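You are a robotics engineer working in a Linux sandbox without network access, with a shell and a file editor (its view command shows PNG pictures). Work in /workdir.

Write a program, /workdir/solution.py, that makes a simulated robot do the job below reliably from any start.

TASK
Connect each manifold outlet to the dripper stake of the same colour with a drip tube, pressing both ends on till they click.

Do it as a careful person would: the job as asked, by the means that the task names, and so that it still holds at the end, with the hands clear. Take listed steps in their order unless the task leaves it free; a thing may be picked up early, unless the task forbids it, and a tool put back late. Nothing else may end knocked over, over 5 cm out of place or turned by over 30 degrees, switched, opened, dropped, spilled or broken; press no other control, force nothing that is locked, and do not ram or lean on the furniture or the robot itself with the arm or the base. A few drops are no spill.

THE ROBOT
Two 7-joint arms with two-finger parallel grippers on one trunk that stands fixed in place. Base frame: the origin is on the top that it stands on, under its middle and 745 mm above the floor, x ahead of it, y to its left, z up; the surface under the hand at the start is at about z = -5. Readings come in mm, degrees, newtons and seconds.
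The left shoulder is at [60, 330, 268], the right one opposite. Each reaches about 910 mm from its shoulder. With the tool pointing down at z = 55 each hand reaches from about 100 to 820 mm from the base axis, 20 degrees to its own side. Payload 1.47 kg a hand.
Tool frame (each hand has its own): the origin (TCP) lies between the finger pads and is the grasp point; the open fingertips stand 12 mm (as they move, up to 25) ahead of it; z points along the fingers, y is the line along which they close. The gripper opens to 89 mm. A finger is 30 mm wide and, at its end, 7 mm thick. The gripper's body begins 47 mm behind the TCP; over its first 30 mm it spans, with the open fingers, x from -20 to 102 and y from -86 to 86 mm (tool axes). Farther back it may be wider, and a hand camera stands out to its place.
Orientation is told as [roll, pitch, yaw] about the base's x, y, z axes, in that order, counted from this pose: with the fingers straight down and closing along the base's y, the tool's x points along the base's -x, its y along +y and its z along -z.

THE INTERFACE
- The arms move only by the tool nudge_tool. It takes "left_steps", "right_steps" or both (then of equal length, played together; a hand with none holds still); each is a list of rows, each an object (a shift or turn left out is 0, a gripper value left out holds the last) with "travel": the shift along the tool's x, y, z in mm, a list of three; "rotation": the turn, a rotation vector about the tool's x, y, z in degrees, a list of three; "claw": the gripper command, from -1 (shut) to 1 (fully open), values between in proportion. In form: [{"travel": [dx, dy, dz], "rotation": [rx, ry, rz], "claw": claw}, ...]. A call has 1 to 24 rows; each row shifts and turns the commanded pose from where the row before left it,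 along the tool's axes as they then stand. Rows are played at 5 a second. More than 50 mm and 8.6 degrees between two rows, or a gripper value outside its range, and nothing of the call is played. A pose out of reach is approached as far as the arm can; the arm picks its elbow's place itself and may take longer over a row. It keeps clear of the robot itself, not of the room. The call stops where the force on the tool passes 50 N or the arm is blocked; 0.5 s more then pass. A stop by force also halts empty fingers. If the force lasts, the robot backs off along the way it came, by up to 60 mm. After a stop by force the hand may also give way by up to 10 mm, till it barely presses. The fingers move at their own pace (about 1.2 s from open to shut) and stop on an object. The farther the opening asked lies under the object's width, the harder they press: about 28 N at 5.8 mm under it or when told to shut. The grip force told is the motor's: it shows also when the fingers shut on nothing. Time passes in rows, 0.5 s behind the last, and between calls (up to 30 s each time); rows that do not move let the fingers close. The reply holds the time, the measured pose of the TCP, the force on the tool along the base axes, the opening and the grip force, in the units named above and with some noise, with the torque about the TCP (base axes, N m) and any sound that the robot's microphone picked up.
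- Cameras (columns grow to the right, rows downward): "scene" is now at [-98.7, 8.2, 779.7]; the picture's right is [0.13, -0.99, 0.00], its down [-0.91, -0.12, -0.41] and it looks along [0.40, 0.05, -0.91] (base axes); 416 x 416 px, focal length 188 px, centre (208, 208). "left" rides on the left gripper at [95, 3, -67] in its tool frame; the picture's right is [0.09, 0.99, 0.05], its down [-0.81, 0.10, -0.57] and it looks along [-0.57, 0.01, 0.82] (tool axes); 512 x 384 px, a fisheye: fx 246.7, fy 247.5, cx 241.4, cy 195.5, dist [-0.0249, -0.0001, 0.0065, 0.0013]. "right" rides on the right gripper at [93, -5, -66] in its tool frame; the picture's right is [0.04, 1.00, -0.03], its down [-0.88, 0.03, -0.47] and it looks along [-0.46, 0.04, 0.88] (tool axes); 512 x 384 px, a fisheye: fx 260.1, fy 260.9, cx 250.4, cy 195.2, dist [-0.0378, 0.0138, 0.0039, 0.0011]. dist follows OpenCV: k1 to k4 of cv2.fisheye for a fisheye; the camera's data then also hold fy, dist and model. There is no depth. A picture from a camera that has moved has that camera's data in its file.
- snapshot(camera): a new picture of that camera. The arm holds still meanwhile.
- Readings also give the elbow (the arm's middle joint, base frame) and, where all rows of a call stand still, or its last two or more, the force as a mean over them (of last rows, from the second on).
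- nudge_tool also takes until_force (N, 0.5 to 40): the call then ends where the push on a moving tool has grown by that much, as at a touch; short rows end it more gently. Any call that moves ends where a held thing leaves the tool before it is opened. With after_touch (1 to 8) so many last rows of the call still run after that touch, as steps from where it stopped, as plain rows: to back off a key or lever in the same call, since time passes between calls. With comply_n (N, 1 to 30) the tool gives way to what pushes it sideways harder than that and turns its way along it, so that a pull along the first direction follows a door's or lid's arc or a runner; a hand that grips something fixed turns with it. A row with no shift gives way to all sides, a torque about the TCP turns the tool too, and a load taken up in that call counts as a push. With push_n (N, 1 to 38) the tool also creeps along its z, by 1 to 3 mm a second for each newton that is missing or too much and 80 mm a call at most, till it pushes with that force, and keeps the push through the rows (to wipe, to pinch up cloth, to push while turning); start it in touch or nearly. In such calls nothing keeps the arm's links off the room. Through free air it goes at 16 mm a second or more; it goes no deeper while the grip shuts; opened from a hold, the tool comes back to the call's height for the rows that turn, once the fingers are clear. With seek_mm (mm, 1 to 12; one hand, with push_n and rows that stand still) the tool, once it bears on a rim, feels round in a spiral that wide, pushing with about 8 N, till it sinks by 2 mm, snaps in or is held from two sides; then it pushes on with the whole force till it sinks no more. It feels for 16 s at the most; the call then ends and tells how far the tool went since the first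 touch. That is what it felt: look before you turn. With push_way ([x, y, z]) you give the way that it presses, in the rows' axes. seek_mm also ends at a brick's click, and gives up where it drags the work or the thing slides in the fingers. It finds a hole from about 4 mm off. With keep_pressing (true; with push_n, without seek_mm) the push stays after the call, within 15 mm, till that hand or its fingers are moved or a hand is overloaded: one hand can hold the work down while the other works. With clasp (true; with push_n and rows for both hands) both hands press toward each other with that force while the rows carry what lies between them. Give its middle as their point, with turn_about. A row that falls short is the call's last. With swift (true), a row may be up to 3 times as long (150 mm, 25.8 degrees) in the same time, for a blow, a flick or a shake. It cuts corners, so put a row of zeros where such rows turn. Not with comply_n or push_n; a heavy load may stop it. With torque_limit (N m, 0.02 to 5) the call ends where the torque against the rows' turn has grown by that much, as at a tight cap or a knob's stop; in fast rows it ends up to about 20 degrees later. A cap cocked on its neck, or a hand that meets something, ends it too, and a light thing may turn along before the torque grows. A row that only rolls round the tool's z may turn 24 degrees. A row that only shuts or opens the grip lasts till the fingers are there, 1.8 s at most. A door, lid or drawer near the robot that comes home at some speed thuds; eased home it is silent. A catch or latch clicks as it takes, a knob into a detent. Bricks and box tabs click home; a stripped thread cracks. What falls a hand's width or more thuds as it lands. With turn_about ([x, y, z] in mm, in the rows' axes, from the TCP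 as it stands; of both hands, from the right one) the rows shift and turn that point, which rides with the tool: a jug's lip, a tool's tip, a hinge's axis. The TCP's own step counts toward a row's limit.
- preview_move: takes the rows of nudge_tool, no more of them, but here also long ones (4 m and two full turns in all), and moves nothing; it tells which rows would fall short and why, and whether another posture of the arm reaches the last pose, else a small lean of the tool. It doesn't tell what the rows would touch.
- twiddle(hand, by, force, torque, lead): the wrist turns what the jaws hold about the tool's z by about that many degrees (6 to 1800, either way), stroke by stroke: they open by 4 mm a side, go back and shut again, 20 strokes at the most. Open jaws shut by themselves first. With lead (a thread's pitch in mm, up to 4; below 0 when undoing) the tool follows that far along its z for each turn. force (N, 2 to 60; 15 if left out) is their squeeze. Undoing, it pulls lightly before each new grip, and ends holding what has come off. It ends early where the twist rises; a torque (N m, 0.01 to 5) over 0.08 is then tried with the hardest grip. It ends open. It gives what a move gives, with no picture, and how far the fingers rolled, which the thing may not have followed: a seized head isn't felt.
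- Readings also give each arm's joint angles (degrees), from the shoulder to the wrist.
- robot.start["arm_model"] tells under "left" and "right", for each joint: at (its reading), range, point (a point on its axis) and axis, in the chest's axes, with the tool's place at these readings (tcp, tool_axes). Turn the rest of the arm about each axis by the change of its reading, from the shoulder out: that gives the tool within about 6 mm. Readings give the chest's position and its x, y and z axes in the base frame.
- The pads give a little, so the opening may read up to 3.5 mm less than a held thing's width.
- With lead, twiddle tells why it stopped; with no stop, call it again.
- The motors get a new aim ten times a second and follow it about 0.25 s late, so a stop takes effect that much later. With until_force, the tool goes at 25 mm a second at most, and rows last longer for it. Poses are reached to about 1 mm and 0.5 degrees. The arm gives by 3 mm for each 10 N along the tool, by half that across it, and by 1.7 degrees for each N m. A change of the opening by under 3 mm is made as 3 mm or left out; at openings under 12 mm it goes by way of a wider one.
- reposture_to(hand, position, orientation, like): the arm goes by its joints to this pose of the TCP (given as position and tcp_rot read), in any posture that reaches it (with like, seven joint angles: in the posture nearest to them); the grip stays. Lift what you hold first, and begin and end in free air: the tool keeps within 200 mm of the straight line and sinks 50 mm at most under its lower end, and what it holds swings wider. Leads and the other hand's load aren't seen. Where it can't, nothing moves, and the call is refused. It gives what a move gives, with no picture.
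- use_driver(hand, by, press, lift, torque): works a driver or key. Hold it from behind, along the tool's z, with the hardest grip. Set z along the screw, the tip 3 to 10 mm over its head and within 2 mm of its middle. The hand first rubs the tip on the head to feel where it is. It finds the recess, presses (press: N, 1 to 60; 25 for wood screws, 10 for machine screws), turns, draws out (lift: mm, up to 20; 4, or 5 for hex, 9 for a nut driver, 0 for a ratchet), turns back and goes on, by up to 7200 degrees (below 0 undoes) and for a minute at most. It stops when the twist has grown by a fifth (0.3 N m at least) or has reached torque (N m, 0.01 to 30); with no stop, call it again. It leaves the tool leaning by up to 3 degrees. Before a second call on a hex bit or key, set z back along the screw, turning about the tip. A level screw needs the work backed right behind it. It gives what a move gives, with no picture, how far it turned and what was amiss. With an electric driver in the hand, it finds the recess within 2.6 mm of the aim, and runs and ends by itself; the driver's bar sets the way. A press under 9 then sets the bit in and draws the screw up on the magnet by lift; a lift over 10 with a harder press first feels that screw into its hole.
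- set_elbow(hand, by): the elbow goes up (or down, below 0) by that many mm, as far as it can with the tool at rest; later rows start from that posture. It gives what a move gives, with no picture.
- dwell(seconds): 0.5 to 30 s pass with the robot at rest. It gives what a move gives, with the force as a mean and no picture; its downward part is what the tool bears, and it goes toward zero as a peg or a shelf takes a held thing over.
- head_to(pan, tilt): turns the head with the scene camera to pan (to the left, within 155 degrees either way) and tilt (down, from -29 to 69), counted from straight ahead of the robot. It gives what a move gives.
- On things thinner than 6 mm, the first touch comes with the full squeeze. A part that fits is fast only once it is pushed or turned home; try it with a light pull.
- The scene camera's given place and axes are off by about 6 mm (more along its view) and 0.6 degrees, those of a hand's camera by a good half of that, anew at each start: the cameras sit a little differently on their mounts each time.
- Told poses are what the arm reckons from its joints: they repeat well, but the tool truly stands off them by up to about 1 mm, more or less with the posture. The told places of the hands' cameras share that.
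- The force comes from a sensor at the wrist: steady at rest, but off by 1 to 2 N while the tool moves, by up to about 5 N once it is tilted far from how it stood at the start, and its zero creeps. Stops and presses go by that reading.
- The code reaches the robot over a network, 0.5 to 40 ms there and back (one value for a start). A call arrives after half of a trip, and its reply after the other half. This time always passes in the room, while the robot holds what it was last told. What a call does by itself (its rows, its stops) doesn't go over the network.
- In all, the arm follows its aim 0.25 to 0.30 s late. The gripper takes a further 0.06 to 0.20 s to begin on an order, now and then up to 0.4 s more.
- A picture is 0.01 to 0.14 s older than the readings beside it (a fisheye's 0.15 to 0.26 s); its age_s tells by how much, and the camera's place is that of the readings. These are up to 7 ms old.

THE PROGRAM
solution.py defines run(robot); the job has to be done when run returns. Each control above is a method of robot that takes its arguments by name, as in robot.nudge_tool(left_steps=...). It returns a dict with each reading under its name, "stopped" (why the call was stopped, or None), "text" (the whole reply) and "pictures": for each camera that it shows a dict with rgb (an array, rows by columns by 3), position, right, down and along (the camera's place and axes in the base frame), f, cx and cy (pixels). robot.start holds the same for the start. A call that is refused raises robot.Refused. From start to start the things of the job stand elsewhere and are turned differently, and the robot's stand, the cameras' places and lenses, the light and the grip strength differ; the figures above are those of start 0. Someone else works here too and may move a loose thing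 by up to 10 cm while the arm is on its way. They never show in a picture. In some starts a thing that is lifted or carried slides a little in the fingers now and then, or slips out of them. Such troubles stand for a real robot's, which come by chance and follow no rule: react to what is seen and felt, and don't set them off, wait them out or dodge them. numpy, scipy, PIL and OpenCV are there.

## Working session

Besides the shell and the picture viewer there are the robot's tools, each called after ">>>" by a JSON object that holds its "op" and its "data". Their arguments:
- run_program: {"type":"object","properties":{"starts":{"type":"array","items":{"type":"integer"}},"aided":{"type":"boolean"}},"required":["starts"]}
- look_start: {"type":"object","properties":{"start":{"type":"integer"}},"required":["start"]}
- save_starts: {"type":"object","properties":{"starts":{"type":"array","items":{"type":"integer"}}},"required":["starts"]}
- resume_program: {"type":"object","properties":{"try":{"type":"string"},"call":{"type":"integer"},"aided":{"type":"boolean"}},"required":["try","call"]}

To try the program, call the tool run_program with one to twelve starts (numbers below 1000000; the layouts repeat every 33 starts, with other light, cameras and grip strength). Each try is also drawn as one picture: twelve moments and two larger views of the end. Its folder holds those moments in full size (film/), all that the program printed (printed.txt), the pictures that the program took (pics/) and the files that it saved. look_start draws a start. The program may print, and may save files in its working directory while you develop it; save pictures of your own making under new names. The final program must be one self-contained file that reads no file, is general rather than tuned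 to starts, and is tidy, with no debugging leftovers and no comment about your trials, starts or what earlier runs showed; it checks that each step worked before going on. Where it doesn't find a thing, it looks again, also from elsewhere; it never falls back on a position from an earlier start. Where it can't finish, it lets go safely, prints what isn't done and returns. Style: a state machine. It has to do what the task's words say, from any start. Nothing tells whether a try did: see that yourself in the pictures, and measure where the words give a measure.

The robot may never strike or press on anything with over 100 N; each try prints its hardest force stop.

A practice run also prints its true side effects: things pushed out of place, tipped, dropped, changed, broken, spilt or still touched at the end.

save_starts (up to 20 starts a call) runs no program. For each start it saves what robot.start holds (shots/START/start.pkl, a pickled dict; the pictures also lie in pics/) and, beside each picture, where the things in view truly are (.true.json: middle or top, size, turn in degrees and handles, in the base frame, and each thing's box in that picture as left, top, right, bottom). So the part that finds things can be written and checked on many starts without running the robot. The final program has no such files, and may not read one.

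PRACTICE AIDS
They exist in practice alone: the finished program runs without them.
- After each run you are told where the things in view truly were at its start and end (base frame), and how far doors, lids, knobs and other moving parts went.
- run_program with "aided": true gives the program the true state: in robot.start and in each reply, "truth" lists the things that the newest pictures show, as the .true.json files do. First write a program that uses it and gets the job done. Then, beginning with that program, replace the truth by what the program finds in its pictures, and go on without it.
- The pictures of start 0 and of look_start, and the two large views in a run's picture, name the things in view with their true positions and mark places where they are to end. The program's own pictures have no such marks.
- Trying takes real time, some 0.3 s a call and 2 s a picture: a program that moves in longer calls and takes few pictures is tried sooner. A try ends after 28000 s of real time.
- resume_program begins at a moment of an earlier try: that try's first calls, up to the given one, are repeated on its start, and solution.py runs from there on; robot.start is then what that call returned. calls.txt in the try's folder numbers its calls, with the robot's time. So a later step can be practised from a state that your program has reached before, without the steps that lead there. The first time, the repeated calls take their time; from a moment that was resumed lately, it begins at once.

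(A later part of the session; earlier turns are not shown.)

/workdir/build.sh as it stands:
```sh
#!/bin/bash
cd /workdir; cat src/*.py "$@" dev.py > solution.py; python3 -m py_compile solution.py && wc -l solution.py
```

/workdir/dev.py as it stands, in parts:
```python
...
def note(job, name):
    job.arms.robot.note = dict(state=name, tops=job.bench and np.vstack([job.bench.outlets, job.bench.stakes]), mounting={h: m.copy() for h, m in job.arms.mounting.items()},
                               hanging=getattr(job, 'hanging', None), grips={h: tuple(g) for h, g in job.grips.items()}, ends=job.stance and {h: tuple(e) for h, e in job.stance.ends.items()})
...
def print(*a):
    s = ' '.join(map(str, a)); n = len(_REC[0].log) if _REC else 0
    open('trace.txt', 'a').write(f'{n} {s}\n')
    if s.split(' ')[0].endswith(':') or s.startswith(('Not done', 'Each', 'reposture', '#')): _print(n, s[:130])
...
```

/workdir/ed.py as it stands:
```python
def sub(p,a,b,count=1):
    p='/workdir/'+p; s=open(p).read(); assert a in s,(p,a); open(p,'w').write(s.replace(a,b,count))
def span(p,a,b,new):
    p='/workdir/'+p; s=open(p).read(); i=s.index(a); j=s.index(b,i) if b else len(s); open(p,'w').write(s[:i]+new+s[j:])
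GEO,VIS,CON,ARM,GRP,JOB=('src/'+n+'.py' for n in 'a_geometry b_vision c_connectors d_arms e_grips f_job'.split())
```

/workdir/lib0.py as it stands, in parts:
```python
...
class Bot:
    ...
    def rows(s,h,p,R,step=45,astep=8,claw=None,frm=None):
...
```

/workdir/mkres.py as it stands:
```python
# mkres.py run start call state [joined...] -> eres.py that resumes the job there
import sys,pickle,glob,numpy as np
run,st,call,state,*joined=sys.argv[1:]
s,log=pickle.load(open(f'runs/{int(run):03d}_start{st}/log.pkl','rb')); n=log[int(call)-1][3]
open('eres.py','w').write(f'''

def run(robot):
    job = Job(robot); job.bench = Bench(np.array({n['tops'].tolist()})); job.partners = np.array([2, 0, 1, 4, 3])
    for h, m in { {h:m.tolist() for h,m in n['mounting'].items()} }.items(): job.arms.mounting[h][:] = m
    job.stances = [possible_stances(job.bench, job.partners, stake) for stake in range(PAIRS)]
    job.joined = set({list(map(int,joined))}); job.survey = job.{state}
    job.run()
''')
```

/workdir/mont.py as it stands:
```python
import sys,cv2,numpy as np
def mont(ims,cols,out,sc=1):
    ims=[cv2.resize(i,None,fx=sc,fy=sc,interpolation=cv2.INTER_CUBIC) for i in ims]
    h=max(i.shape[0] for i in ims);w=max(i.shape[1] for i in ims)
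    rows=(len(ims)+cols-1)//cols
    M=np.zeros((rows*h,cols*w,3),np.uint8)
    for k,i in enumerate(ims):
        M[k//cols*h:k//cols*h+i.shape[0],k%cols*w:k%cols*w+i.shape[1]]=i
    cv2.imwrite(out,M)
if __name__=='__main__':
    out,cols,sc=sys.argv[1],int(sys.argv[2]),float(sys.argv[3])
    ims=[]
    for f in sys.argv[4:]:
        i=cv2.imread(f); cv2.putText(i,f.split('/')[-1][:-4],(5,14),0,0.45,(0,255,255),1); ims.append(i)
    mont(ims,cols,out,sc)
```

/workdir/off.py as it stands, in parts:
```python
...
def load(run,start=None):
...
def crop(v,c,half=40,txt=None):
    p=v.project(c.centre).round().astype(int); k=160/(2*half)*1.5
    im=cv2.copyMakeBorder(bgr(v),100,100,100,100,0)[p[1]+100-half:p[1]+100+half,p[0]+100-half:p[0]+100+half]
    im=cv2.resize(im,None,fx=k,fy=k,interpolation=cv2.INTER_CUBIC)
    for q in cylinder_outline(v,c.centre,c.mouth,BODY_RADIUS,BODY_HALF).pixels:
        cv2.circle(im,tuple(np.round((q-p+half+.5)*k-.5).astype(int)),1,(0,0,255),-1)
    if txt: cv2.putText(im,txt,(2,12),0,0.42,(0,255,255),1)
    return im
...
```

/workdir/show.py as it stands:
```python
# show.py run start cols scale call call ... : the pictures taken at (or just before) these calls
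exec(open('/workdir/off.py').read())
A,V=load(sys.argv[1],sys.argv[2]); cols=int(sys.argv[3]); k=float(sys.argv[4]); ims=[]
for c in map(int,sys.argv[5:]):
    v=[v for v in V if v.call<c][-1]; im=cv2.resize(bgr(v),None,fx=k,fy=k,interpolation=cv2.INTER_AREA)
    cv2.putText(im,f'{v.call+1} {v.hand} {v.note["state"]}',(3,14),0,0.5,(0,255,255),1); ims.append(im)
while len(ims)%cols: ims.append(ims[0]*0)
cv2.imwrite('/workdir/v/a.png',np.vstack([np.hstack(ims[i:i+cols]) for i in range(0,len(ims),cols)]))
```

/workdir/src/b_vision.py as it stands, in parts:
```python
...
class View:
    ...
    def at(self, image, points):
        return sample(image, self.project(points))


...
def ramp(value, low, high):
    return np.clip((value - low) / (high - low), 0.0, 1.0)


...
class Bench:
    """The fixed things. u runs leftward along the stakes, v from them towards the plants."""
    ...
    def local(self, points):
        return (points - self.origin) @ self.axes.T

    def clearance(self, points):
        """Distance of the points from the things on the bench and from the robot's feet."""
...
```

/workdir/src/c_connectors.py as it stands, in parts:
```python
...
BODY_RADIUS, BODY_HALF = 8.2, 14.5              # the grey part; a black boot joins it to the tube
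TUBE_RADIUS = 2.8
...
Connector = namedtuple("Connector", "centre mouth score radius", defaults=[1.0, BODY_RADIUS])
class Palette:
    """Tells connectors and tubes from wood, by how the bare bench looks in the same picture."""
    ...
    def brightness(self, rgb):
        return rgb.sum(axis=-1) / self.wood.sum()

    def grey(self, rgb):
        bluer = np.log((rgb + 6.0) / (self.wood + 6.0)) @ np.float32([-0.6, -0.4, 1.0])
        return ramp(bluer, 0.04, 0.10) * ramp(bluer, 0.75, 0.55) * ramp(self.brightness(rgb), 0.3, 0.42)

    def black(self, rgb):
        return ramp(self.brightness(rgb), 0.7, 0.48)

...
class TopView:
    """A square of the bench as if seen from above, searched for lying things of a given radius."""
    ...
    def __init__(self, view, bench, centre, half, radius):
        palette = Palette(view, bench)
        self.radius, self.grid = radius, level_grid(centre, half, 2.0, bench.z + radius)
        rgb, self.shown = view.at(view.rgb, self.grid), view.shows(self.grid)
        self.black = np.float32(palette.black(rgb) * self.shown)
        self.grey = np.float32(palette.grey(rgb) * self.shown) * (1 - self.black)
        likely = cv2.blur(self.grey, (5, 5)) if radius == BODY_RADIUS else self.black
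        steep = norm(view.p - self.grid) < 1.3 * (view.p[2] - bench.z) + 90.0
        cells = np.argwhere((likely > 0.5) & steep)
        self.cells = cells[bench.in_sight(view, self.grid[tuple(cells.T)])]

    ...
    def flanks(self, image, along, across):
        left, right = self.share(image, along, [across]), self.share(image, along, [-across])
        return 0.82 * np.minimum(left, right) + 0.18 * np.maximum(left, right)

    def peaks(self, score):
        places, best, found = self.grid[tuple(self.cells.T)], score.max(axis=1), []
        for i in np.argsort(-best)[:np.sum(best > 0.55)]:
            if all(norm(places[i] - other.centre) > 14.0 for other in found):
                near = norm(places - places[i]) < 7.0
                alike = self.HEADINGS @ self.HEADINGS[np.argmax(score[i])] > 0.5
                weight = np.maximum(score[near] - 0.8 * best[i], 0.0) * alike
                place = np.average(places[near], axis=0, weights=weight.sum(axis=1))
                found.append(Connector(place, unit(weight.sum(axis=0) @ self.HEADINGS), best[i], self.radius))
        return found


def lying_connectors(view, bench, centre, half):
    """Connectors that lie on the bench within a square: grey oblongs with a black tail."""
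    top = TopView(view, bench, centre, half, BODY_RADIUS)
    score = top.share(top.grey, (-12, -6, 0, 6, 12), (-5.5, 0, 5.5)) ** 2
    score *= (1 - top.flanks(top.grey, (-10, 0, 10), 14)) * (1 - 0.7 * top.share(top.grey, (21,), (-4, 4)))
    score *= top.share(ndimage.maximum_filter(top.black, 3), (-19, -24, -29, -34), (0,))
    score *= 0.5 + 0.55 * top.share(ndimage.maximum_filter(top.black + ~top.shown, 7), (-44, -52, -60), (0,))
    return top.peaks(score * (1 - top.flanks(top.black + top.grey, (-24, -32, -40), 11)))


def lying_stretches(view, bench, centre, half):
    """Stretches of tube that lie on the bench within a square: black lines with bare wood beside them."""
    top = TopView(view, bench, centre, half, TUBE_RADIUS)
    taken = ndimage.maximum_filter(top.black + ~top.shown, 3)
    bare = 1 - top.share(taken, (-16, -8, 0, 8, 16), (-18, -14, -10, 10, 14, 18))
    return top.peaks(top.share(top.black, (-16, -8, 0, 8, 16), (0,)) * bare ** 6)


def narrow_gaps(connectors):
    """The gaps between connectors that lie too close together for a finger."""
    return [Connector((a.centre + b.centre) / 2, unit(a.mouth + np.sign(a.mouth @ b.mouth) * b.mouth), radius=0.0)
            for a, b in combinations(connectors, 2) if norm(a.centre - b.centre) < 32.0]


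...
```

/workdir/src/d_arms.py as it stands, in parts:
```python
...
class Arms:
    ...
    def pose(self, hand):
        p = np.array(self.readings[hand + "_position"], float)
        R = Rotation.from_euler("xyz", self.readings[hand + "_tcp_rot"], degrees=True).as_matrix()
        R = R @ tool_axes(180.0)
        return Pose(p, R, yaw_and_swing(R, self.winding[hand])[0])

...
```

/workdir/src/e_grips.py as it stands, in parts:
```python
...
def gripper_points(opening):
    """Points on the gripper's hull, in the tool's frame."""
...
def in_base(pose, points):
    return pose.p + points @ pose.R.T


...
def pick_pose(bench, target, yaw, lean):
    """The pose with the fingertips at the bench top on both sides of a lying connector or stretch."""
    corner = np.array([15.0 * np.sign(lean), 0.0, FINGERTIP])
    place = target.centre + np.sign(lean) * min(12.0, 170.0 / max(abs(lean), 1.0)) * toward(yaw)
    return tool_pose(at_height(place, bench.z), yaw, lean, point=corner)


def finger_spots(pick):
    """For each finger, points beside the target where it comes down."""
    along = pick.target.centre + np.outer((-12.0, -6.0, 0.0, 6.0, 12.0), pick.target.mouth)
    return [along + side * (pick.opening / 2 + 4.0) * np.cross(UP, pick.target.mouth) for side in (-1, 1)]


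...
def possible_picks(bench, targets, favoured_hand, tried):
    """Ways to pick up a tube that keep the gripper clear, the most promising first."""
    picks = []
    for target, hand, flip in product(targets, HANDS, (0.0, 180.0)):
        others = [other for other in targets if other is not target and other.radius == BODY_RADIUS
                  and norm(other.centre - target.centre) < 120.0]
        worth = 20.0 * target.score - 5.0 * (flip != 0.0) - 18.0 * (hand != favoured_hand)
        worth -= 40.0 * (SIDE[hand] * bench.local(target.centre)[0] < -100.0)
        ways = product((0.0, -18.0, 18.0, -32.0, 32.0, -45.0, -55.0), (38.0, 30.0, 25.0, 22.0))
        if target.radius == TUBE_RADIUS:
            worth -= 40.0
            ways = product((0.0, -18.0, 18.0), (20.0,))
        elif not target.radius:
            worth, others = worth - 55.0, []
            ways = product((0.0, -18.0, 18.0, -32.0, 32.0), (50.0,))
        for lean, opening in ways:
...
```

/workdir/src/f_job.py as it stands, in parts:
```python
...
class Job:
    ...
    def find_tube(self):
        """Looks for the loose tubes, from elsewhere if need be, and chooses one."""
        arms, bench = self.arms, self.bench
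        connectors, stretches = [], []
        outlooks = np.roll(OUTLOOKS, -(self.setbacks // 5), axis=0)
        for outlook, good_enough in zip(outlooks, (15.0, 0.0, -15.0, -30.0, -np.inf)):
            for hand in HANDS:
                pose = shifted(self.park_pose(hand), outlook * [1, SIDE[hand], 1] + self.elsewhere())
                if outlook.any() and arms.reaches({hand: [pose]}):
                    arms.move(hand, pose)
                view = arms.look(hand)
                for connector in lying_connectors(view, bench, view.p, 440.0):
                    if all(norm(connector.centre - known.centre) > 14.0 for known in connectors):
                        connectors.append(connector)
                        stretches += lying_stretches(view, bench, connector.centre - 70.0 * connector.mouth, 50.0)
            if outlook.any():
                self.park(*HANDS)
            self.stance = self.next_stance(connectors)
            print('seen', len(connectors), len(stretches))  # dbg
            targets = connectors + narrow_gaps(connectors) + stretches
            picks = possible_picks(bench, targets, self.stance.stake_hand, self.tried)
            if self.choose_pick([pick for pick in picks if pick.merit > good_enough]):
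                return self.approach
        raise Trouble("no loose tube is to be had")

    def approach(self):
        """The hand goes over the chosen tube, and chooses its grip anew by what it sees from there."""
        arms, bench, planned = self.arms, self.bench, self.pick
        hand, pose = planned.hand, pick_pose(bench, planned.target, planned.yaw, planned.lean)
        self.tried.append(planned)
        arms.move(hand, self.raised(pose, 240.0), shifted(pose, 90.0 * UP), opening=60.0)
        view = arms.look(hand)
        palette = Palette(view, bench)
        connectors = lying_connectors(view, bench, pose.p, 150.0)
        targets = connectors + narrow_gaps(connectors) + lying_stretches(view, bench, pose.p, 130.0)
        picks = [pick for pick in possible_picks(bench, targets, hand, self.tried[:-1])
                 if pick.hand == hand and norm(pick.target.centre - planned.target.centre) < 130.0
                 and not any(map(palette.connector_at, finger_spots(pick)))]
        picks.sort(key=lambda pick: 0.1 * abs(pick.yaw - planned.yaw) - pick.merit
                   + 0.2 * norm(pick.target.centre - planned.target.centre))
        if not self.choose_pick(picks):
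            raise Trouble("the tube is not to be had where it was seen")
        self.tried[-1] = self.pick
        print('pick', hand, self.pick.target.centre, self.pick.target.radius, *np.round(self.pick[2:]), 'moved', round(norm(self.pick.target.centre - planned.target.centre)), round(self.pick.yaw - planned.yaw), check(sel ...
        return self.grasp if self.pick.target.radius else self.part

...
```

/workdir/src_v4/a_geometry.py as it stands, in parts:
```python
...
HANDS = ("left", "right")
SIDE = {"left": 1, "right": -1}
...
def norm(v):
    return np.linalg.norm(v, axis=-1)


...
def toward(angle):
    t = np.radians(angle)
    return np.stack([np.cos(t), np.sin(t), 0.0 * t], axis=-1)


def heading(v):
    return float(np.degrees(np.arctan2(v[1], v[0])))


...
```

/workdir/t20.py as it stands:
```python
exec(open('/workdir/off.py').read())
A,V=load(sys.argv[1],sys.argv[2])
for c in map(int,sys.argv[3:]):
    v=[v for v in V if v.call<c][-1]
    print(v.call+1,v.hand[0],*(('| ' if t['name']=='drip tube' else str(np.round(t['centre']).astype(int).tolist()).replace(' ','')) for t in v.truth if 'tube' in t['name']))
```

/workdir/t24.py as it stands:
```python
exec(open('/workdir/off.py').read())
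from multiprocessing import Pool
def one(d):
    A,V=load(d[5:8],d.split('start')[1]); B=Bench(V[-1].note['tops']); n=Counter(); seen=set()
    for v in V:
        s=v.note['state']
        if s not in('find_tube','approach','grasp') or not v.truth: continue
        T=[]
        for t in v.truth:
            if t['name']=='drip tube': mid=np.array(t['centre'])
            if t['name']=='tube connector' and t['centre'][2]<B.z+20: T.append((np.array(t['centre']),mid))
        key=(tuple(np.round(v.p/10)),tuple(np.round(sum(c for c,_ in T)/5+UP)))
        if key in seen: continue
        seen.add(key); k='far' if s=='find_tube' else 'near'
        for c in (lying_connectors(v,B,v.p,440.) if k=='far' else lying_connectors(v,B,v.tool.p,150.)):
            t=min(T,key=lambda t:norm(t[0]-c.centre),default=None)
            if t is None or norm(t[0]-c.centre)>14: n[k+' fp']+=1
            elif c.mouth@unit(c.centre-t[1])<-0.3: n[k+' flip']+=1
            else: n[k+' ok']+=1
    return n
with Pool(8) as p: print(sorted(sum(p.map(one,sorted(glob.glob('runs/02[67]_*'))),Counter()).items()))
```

```bash
cd /workdir && cat > t.py <<'E'
exec(open('/workdir/off.py').read())
A,V=load(31,46); B=Bench(V[-1].note['tops']); ims=[]
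print(B.local(np.array([[489,129,3.],[491,151,2]])))
W=[v for v in V if v.note['state']=='find_tube'][:10]+[v for v in V if v.note['state']=='approach'][:4]
for v in W:
    C=lying_connectors(v,B,v.p,440.) if v.note['state']=='find_tube' else lying_connectors(v,B,v.tool.p,150.)
    G=narrow_gaps(C); P=possible_picks(B,C+G,'right',[])
    print(v.call+1,v.hand,v.note['state'],[(B.local(c.centre)[:2].round().tolist(),round(float(c.score),2),round(heading(c.mouth))) for c in C],len(G),len(P))
    if v.note['state']=='approach' or len(ims)<4 and C: ims.append(crop(v,Connector(np.array([486,129,3.]),toward(178.)),50,str(v.call+1)))
while len(ims)%4: ims.append(ims[0]*0)
cv2.imwrite('v/a.png',np.vstack([np.hstack(ims[i:i+4]) for i in range(0,len(ims),4)]))
E
python3 t.py
```

```text
[[ 48.3 131.7   8.3]
 [ 70.3 130.8   7.3]]
11 left find_tube [] 0 0
13 right find_tube [([46.0, 130.0], 0.71, 180), ([70.0, 128.0], 0.65, 164)] 1 0
18 left find_tube [] 0 0
22 right find_tube [] 0 0
30 left find_tube [([71.0, 126.0], 0.59, 180)] 0 0
34 right find_tube [] 0 0
42 left find_tube [] 0 0
46 right find_tube [] 0 0
54 left find_tube [] 0 0
58 right find_tube [([47.0, 132.0], 0.58, -170)] 0 0
371 right approach [] 0 0
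499 left approach [] 0 0
627 right approach [] 0 0
755 left approach [] 0 0
```

View /workdir/v/a.png

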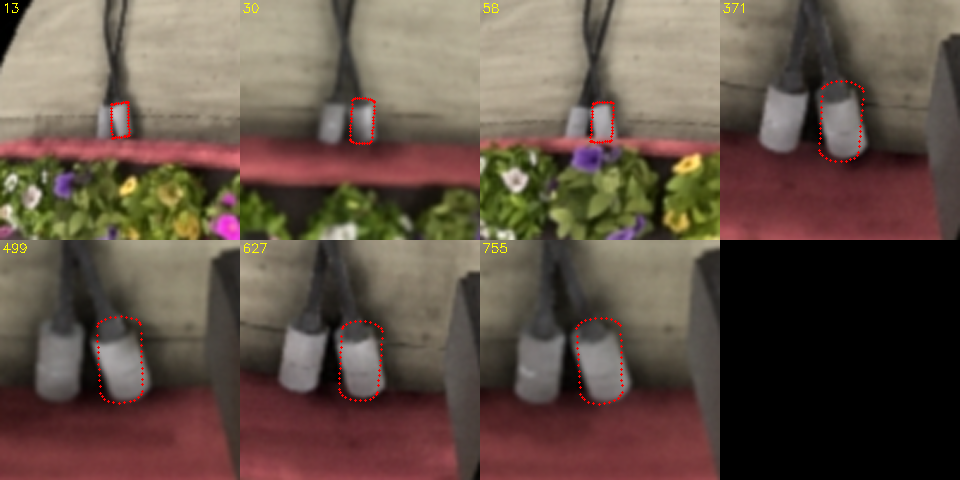

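```bash
cd /workdir && cat > t34.py <<'E'
exec(open('/workdir/off.py').read())
A,V=load(31,46); B=Bench(V[-1].note['tops']); rows=[]
for c in (11,30,371,499):
    v=[v for v in V if v.call<c][-1]; top=TopView(v,B,np.array([530,140,0.]),70.,BODY_RADIUS)
    rgb=v.at(v.rgb,top.grid).clip(0,255)[...,::-1]; m=np.zeros(top.black.shape); m[tuple(top.cells.T)]=1
    rows.append(np.vstack([rgb,255*np.dstack([m,top.grey,top.black])]))
cv2.imwrite('v/a.png',cv2.resize(np.hstack(rows).astype(np.uint8),None,fx=3.5,fy=3.5,interpolation=cv2.INTER_NEAREST))
E
python3 t34.py; sed -i "s#runs/02\[67\]_\*#runs/0[23][067]_*#; s#sorted(glob.glob('runs/0\[23\]\[067\]_\*'))#sorted(glob.glob('runs/02[67]_*')+glob.glob('runs/03[01]_*'))#; s/Pool(8)/Pool(2)/" t24.py; tail -1 t24.py; python3 t24.py
```

```text
with Pool(2) as p: print(sorted(sum(p.map(one,sorted(glob.glob('runs/02[67]_*')+glob.glob('runs/03[01]_*'))),Counter()).items()))
[('far flip', 2), ('far fp', 11), ('far ok', 931), ('near flip', 8), ('near fp', 2), ('near ok', 388)]
```

View /workdir/v/a.png

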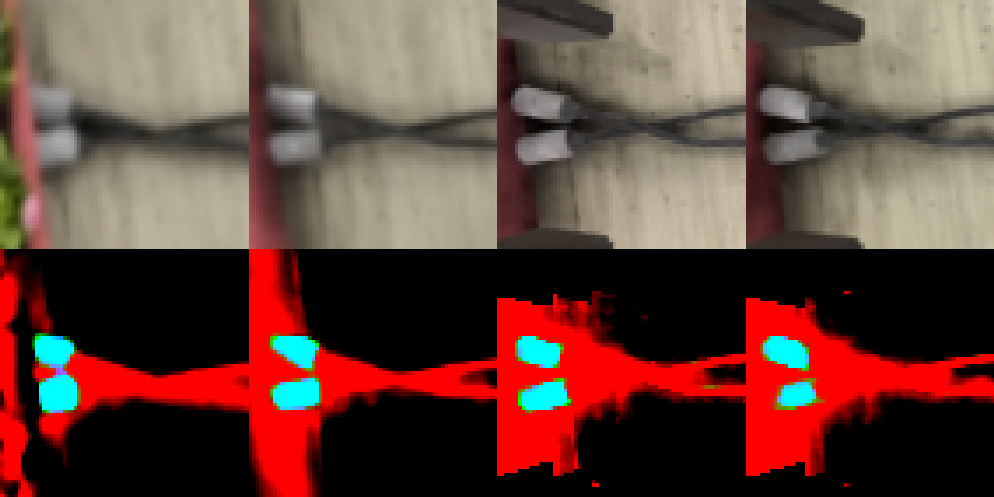

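```bash
cd /workdir && cp src/c_connectors.py /tmp/c_old.py && cat > e.py <<'E'
from ed import *
span(CON,'''    def grey(self, rgb):''','''    def black(self''','''    def bluer(self, rgb):
        return np.log((rgb + 6.0) / (self.wood + 6.0)) @ np.float32([-0.6, -0.4, 1.0])

    def grey(self, rgb):
        bluer = self.bluer(rgb)
        return ramp(bluer, 0.04, 0.10) * ramp(bluer, 0.75, 0.55) * ramp(self.brightness(rgb), 0.3, 0.42)

''')
sub(CON,'''        likely = cv2.blur(''','''        shaded_wood = np.float32(ramp(np.abs(palette.bluer(rgb)), 0.12, 0.05))
        self.clutter = self.grey + self.black * (1 - 0.7 * shaded_wood)
        likely = cv2.blur(''')
sub(CON,'top.flanks(top.black + top.grey, (-24','top.flanks(top.clutter, (-24')
E
python3 e.py; python3 t24.py; python3 t.py
```

```text
[('far flip', 3), ('far fp', 11), ('far ok', 957), ('near flip', 8), ('near fp', 2), ('near ok', 389)]
[[ 48.3 131.7   8.3]
 [ 70.3 130.8   7.3]]
11 left find_tube [([72.0, 132.0], 0.6, 176)] 0 4
13 right find_tube [([47.0, 130.0], 0.8, -176), ([70.0, 128.0], 0.72, 162)] 1 0
18 left find_tube [] 0 0
22 right find_tube [] 0 0
30 left find_tube [([71.0, 126.0], 0.71, 174), ([45.0, 128.0], 0.57, -164)] 1 0
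34 right find_tube [([47.0, 129.0], 0.67, -177)] 0 0
42 left find_tube [] 0 0
46 right find_tube [] 0 0
54 left find_tube [] 0 0
58 right find_tube [([47.0, 131.0], 0.66, -166), ([71.0, 131.0], 0.56, 163)] 1 0
371 right approach [([72.0, 125.0], 0.62, 175)] 0 0
499 left approach [] 0 0
627 right approach [([72.0, 125.0], 0.63, 176)] 0 0
755 left approach [([46.0, 125.0], 0.64, -177)] 0 0
```

```bash
cd /workdir && cat > e.py <<'E'
from ed import *
span(GRP,'''    for target, hand, flip in product(targets, HANDS, (0.0, 180.0)):''','''        worth -= 40.0 * (SIDE''','''    for seen, tailward, hand, flip in product(targets, (0.0, 9.0), HANDS, (0.0, 180.0)):
        if tailward and (seen.radius == TUBE_RADIUS or bench.clearance(seen.centre) > 35.0):
            continue
        target = seen._replace(centre=seen.centre - tailward * seen.mouth)
        others = [other for other in targets if other is not seen and other.radius == BODY_RADIUS
                  and norm(other.centre - target.centre) < 120.0]
        worth = 20.0 * target.score - 1.5 * tailward - 5.0 * (flip != 0.0) - 18.0 * (hand != favoured_hand)
''')
E
python3 e.py; python3 t.py; python3 mkres.py 30 46 568 recover 0 1 2 3; sed -i 's/^def run(robot):/SETBACKS_PER_TUBE = 10\ndef run(robot):/' eres.py; ./build.sh eres.py
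```

```text
[[ 48.3 131.7   8.3]
 [ 70.3 130.8   7.3]]
11 left find_tube [([72.0, 132.0], 0.6, 176)] 0 28
13 right find_tube [([47.0, 130.0], 0.8, -176), ([70.0, 128.0], 0.72, 162)] 1 4
18 left find_tube [] 0 0
22 right find_tube [] 0 0
30 left find_tube [([71.0, 126.0], 0.71, 174), ([45.0, 128.0], 0.57, -164)] 1 0
34 right find_tube [([47.0, 129.0], 0.67, -177)] 0 26
42 left find_tube [] 0 0
46 right find_tube [] 0 0
54 left find_tube [] 0 0
58 right find_tube [([47.0, 131.0], 0.66, -166), ([71.0, 131.0], 0.56, 163)] 1 4
371 right approach [([72.0, 125.0], 0.62, 175)] 0 12
499 left approach [] 0 0
627 right approach [([72.0, 125.0], 0.63, 176)] 0 12
755 left approach [([46.0, 125.0], 0.64, -177)] 0 4
1647 solution.py
```

```bash
cd /workdir && sed -e "s/n\[k+' fp'\]/n[k+' fp',min(int(c.score*20),13)*5]/; s/n\[k+' flip'\]/n[k+' flip',min(int(c.score*20),13)*5]/; s/n\[k+' ok'\]/n[k+' ok',min(int(c.score*20),13)*5]/" t24.py > t35.py; sed -i 's/np.sum(best > 0.55)/np.sum(best > 0.35)/' src/c_connectors.py; python3 t35.py | tr -d "'()" | fold -w 200; sed -i 's/np.sum(best > 0.35)/np.sum(best > 0.55)/' src/c_connectors.py
```

```text
[far flip, 35, 2, far flip, 40, 4, far flip, 45, 3, far flip, 50, 6, far flip, 55, 3, far fp, 35, 85, far fp, 40, 65, far fp, 45, 49, far fp, 50, 22, far fp, 55, 7, far fp, 60, 3, far fp, 65, 1, far o
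k, 35, 18, far ok, 40, 25, far ok, 45, 35, far ok, 50, 23, far ok, 55, 22, far ok, 60, 20, far ok, 65, 915, near flip, 35, 1, near flip, 50, 1, near flip, 60, 1, near flip, 65, 7, near fp, 35, 6, near
 fp, 40, 8, near fp, 45, 3, near fp, 50, 2, near fp, 55, 1, near fp, 60, 1, near ok, 35, 5, near ok, 40, 3, near ok, 45, 4, near ok, 50, 7, near ok, 60, 6, near ok, 65, 383]
```

```bash
cd /workdir && cat > e.py <<'E'
from ed import *
sub(CON,'def peaks(self, score):','def peaks(self, score, least):')
sub(CON,'np.sum(best > 0.55)','np.sum(best > least)')
sub(CON,'def lying_connectors(view, bench, centre, half):','def lying_connectors(view, bench, centre, half, lenient=False):')
sub(CON,'''    return top.peaks(score * (1 - top.flanks(top.clutter, (-24, -32, -40), 11)))''','''    score *= 1 - top.flanks(top.clutter, (-24, -32, -40), 11)
    return top.peaks(score, 0.45 if lenient else 0.55)''')
sub(CON,'* bare ** 6)','* bare ** 6, 0.55)')
sub(JOB,'lying_connectors(view, bench, view.p, 440.0)','lying_connectors(view, bench, view.p, 440.0, lenient=self.setbacks % 3 == 2)')
sub(JOB,'lying_connectors(view, bench, pose.p, 150.0)','lying_connectors(view, bench, pose.p, 150.0, lenient=True)')
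E
python3 e.py; ./build.sh eres.py
```

```text
1648 solution.py
```

>>> {"op": "resume_program", "data": {"try": "030_start46", "call": 568, "aided": true}}

```text
start 46: the program ran to its end; ended at 1418 s after 757 calls; force stops 0; side effects: none; picture: runs/032_start46/film.png
truly, at the start (base frame, mm): drip tube middle [208.0, 452.0, -2.0]; tube connector middle [148.0, 379.0, 2.0], turned -12.0 degrees; tube connector middle [235.0, 361.0, 2.0], turned 172.0 degrees; drip tube middle [354.0, 433.0, 2.0]; tube connector middle [352.0, 351.0, 3.0], turned -148.0 degrees; tube connector middle [372.0, 354.0, 2.0], turned -164.0 degrees; drip tube middle [434.0, 421.0, -2.0]; tube connector middle [459.0, 338.0, 2.0], turned 95.0 degrees; tube connector middle [496.0, 359.0, 2.0], turned -152.0 degrees; drip tube middle [202.0, -220.0, -2.0]; tube connector middle [207.0, -131.0, 2.0], turned 150.0 degrees; tube connector middle [256.0, -151.0, 2.0], turned 152.0 degrees; drip tube middle [354.0, -253.0, -2.0]; tube connector middle [326.0, -161.0, 2.0], turned 8.0 degrees; tube connector middle [418.0, -185.0, 2.0], turned -25.0 degrees; white daisy plant middle [719.0, 578.0, 153.0], turned -8.0 degrees
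truly, at the end (base frame, mm): drip tube middle [293.0, 206.0, 163.0]; tube connector middle [249.0, 212.0, 67.0], turned -28.0 degrees; tube connector middle [362.0, 173.0, 108.0], turned -61.0 degrees; drip tube middle [573.0, 143.0, 0.0]; tube connector middle [489.0, 129.0, 3.0], turned -92.0 degrees; tube connector middle [491.0, 151.0, 2.0], turned -100.0 degrees; drip tube middle [298.0, 177.0, 156.0]; tube connector middle [236.0, 113.0, 67.0], turned -91.0 degrees; tube connector middle [373.0, 246.0, 108.0], turned -74.0 degrees; drip tube middle [270.0, 13.0, 165.0]; tube connector middle [223.0, 15.0, 67.0], turned -111.0 degrees; tube connector middle [343.0, 24.0, 107.0], turned -125.0 degrees; drip tube middle [288.0, 123.0, 163.0]; tube connector middle [243.0, 163.0, 67.0], turned -59.0 degrees; tube connector middle [353.0, 98.0, 108.0], turned -124.0 degrees; lobelia plant middle [581.0, -469.0, 114.0], turned -8.0 degrees
67 approach: the tube is not to be had where it was seen
135 approach: the tube is not to be had where it was seen
198 find_tube: no loose tube is to be had
264 approach: the tube is not to be had where it was seen
333 approach: the tube is not to be had where it was seen
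397 approach: the tube is not to be had where it was seen
465 approach: the tube is not to be had where it was seen
534 approach: the tube is not to be had where it was seen
612 approach: the tube is not to be had where it was seen
676 find_tube: no loose tube is to be had
742 approach: the tube is not to be had where it was seen
757 Not done: stake 5 from the left is not connected to its outlet.
calls 757 real 571 cpu 23
```

```bash
cd /workdir && cat > t.py <<'E'
exec(open('/workdir/off.py').read())
A,V=load(32,46); B=Bench(V[-1].note['tops']); ims=[]
for v in [v for v in V if v.note['state']=='approach']:
    C=lying_connectors(v,B,v.tool.p,150.,True); S=lying_stretches(v,B,v.tool.p,130.)
    G=narrow_gaps(C); P=[p for p in possible_picks(B,C+G+S,v.hand,[]) if p.hand==v.hand]; pal=Palette(v,B)
    Q=[p for p in P if not any(map(pal.connector_at,finger_spots(p)))]
    print(v.call+1,v.hand,B.local(v.p).round(),[(B.local(c.centre)[:2].round().tolist(),round(float(c.score),2),round(heading(c.mouth))) for c in C],len(G),len(S),len(P),len(Q))
print(B.yaw)
if G:
  for lean in (0,18,-18,32,-32):
    t=G[0]._replace(centre=G[0].centre-9*G[0].mouth)
    for flip in (0,180):
        pose=pick_pose(B,t,heading(t.mouth)+flip,lean); g=gripper_points(50.); cl=B.clearance(in_base(pose,g)); print(lean,flip,cl.min().round(1),g[cl.argmin()])
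E
python3 t.py
```

```text
67 left [ 74. 249. 153.] [([71.0, 123.0], 0.77, 175), ([46.0, 124.0], 0.61, -174)] 1 0 0 0
135 left [ 77. 248. 155.] [([45.0, 123.0], 0.7, -176), ([71.0, 124.0], 0.66, 173)] 1 0 0 0
264 left [ 75. 248. 153.] [([45.0, 123.0], 0.74, -175), ([72.0, 123.0], 0.64, 176)] 1 0 0 0
333 left [ 76. 256. 128.] [([45.0, 121.0], 0.5, 2)] 0 1 2 0
397 right [-382.   72.  179.] [] 0 0 0 0
465 left [ 73. 248. 153.] [([71.0, 123.0], 0.76, 175), ([45.0, 123.0], 0.62, -174)] 1 0 0 0
532 right [ 72. 253. 207.] [([72.0, 125.0], 0.56, 175)] 0 0 6 2
612 left [ 59. 257. 127.] [] 0 1 2 0
741 right [ 75. 283. 178.] [([72.0, 125.0], 0.74, 175)] 0 0 4 1
-7.500954538418583
```

```bash
cd /workdir && sed -i 's/product(targets, (0.0, 9.0), HANDS/product(targets, (0.0, 8.0, 16.0), HANDS/' src/e_grips.py && python3 t.py | head -9; ./build.sh eres.py
```

```text
67 left [ 74. 249. 153.] [([71.0, 123.0], 0.77, 175), ([46.0, 124.0], 0.61, -174)] 1 0 2 2
135 left [ 77. 248. 155.] [([45.0, 123.0], 0.7, -176), ([71.0, 124.0], 0.66, 173)] 1 0 2 2
264 left [ 75. 248. 153.] [([45.0, 123.0], 0.74, -175), ([72.0, 123.0], 0.64, 176)] 1 0 2 2
333 left [ 76. 256. 128.] [([45.0, 121.0], 0.5, 2)] 0 1 2 0
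397 right [-382.   72.  179.] [] 0 0 0 0
465 left [ 73. 248. 153.] [([71.0, 123.0], 0.76, 175), ([45.0, 123.0], 0.62, -174)] 1 0 2 2
532 right [ 72. 253. 207.] [([72.0, 125.0], 0.56, 175)] 0 0 12 6
612 left [ 59. 257. 127.] [] 0 1 2 0
741 right [ 75. 283. 178.] [([72.0, 125.0], 0.74, 175)] 0 0 11 3
1648 solution.py
```

>>> {"op": "resume_program", "data": {"try": "030_start46", "call": 568, "aided": true}}

```text
start 46: the program ran to its end; ended at 1109 s after 362 calls; force stops 0; side effects: none; picture: runs/033_start46/film.png
truly, at the start (base frame, mm): drip tube middle [208.0, 452.0, -2.0]; tube connector middle [148.0, 379.0, 2.0], turned -12.0 degrees; tube connector middle [235.0, 361.0, 2.0], turned 172.0 degrees; drip tube middle [354.0, 433.0, 2.0]; tube connector middle [352.0, 351.0, 3.0], turned -148.0 degrees; tube connector middle [372.0, 354.0, 2.0], turned -164.0 degrees; drip tube middle [434.0, 421.0, -2.0]; tube connector middle [459.0, 338.0, 2.0], turned 95.0 degrees; tube connector middle [496.0, 359.0, 2.0], turned -152.0 degrees; drip tube middle [202.0, -220.0, -2.0]; tube connector middle [207.0, -131.0, 2.0], turned 150.0 degrees; tube connector middle [256.0, -151.0, 2.0], turned 152.0 degrees; drip tube middle [354.0, -253.0, -2.0]; tube connector middle [326.0, -161.0, 2.0], turned 8.0 degrees; tube connector middle [418.0, -185.0, 2.0], turned -25.0 degrees; white daisy plant middle [719.0, 578.0, 153.0], turned -8.0 degrees
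truly, at the end (base frame, mm): drip tube middle [293.0, 206.0, 163.0]; tube connector middle [249.0, 212.0, 67.0], turned -28.0 degrees; tube connector middle [362.0, 173.0, 108.0], turned -61.0 degrees; drip tube middle [278.0, 16.0, 161.0]; tube connector middle [229.0, 64.0, 66.0], turned -86.0 degrees; tube connector middle [333.0, -50.0, 107.0], turned -90.0 degrees; drip tube middle [298.0, 177.0, 156.0]; tube connector middle [236.0, 113.0, 67.0], turned -91.0 degrees; tube connector middle [373.0, 246.0, 108.0], turned -74.0 degrees; drip tube middle [268.0, 8.0, 163.0]; tube connector middle [223.0, 15.0, 67.0], turned -111.0 degrees; tube connector middle [343.0, 24.0, 107.0], turned -125.0 degrees; drip tube middle [288.0, 123.0, 163.0]; tube connector middle [243.0, 163.0, 67.0], turned -59.0 degrees; tube connector middle [353.0, 98.0, 108.0], turned -124.0 degrees; lobelia plant middle [581.0, -469.0, 114.0], turned -8.0 degrees
71 # parted left [496.6 140.4   2.9] 18.0
142 approach: the tube is not to be had where it was seen
362 Each outlet is connected to its stake.
calls 362 real 515 cpu 14
```

```bash
cd /workdir && grep -vE "no take|back|plan|no hold|refit|seen [0-9]" runs/033_start46/trace.txt | cut -c1-330;  python3 t20.py 33 46 67 142 215| cut -c1-300; python3 show.py 33 46 3 0.7 67 142 215
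```

```text
68 pick left [496.6 140.4   2.9] 0.0 1.0 18.0 50.0 -65.0 moved 9 -1 err[  9.6 -10.6   0.9] dtilt 0
71 # parted left [496.6 140.4   2.9] 18.0
142 approach: the tube is not to be had where it was seen
212 pick left [496.1 121.9   2.9] 8.2 13.0 18.0 22.0 -11.0 moved 34 16 err[11.   1.8 -0.1] dtilt 4
229 hang l O [25.9  9.2 28.7] [  9.4  39.4 -91.4] 0.29 err[-1.5 -2.1  3. ] dtilt 1
240      held 15.7 n,y,m[-2.7  0.1  3.9] tilt 24/23
253 hang r MS [23.6 15.9 40. ] [-17.   36.2 -91.6] 0.44 err[-0.6 -0.3  0.3] dtilt 1
263      held 16.0 n,y,m[1.  0.6 0.1] tilt 22/22
276 hang l MO [ 8.8 -4.  19.9] [ -8.9 -38.5 -91.9] 0.12 err[1.4 2.1 0.2] dtilt -1
286      held 15.7 n,y,m[2.  0.1 0.7] tilt 23/24
291 over left -170 -1.0 n,y,m[0.3 0.2 0.2] tilt 0/1
297 seat left 9.6 5.9 [ 0.2 -0.6] 6 
316 press left 11/5.9/0 18/5.4/1 24/4.4/1 17/0.7/1 snap 11/0.2/0 5/0.2/-0 2/0.2/-0 -5/0.2/-0 8/0.1/-0 17/0.1/0 26/-0.1/1 30/-0.1/1 24/-0.1/1 18/-0.0/0 15/-0.1/2 6/0.0/1 6/-0.0/1 8/0.0/2 1/0.1/1
318 over right -102 0.0 n,y,m[2.3 0.4 0.8] tilt 0/2
322 seat right 9.9 4.1 [-1.7 -1. ] 9 
343 press right 7/4.1/0 11/4.1/1 13/2.2/1 15/0.1/1 snap 12/0.1/1 6/0.1/2 5/0.1/1 2/0.1/2 -1/0.1/2 -3/0.1/3 6/0.2/3 13/0.1/3 18/-0.1/2 23/-0.1/2 24/-0.3/0 21/-0.2/2 18/-0.5/0 16/-0.4/1 13/-0.1/-0 8/-0.1/-0 4/-0.1/-0
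362 joined 4 {'click': 1}
362 Each outlet is connected to its stake.
67 l |  [249,212,67] [362,173,108] |  [489,129,3] [491,151,2] |  [236,113,67] [373,246,108] |  [223,15,67] [343,24,107] |  [243,163,67] [353,98,108]
142 l |  [249,212,67] [362,173,108] |  [489,121,3] [492,156,2] |  [236,113,67] [373,246,108] |  [223,15,67] [343,24,107] |  [243,163,67] [353,98,108]
211 l |  [249,212,67] [362,173,108] |  [489,121,3] [492,156,2] |  [236,113,67] [373,246,108] |  [223,15,67] [343,24,107] |  [243,163,67] [353,98,108]
```

View /workdir/v/a.png

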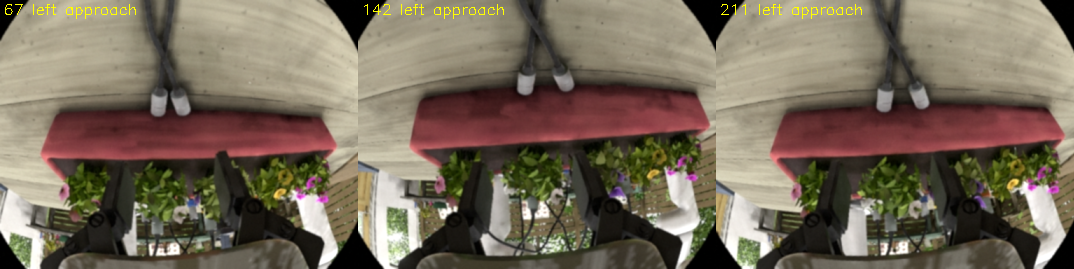

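```bash
cd /workdir && ./build.sh && rm -rf src_v5 && cp -r src src_v5
```

```text
1639 solution.py
```

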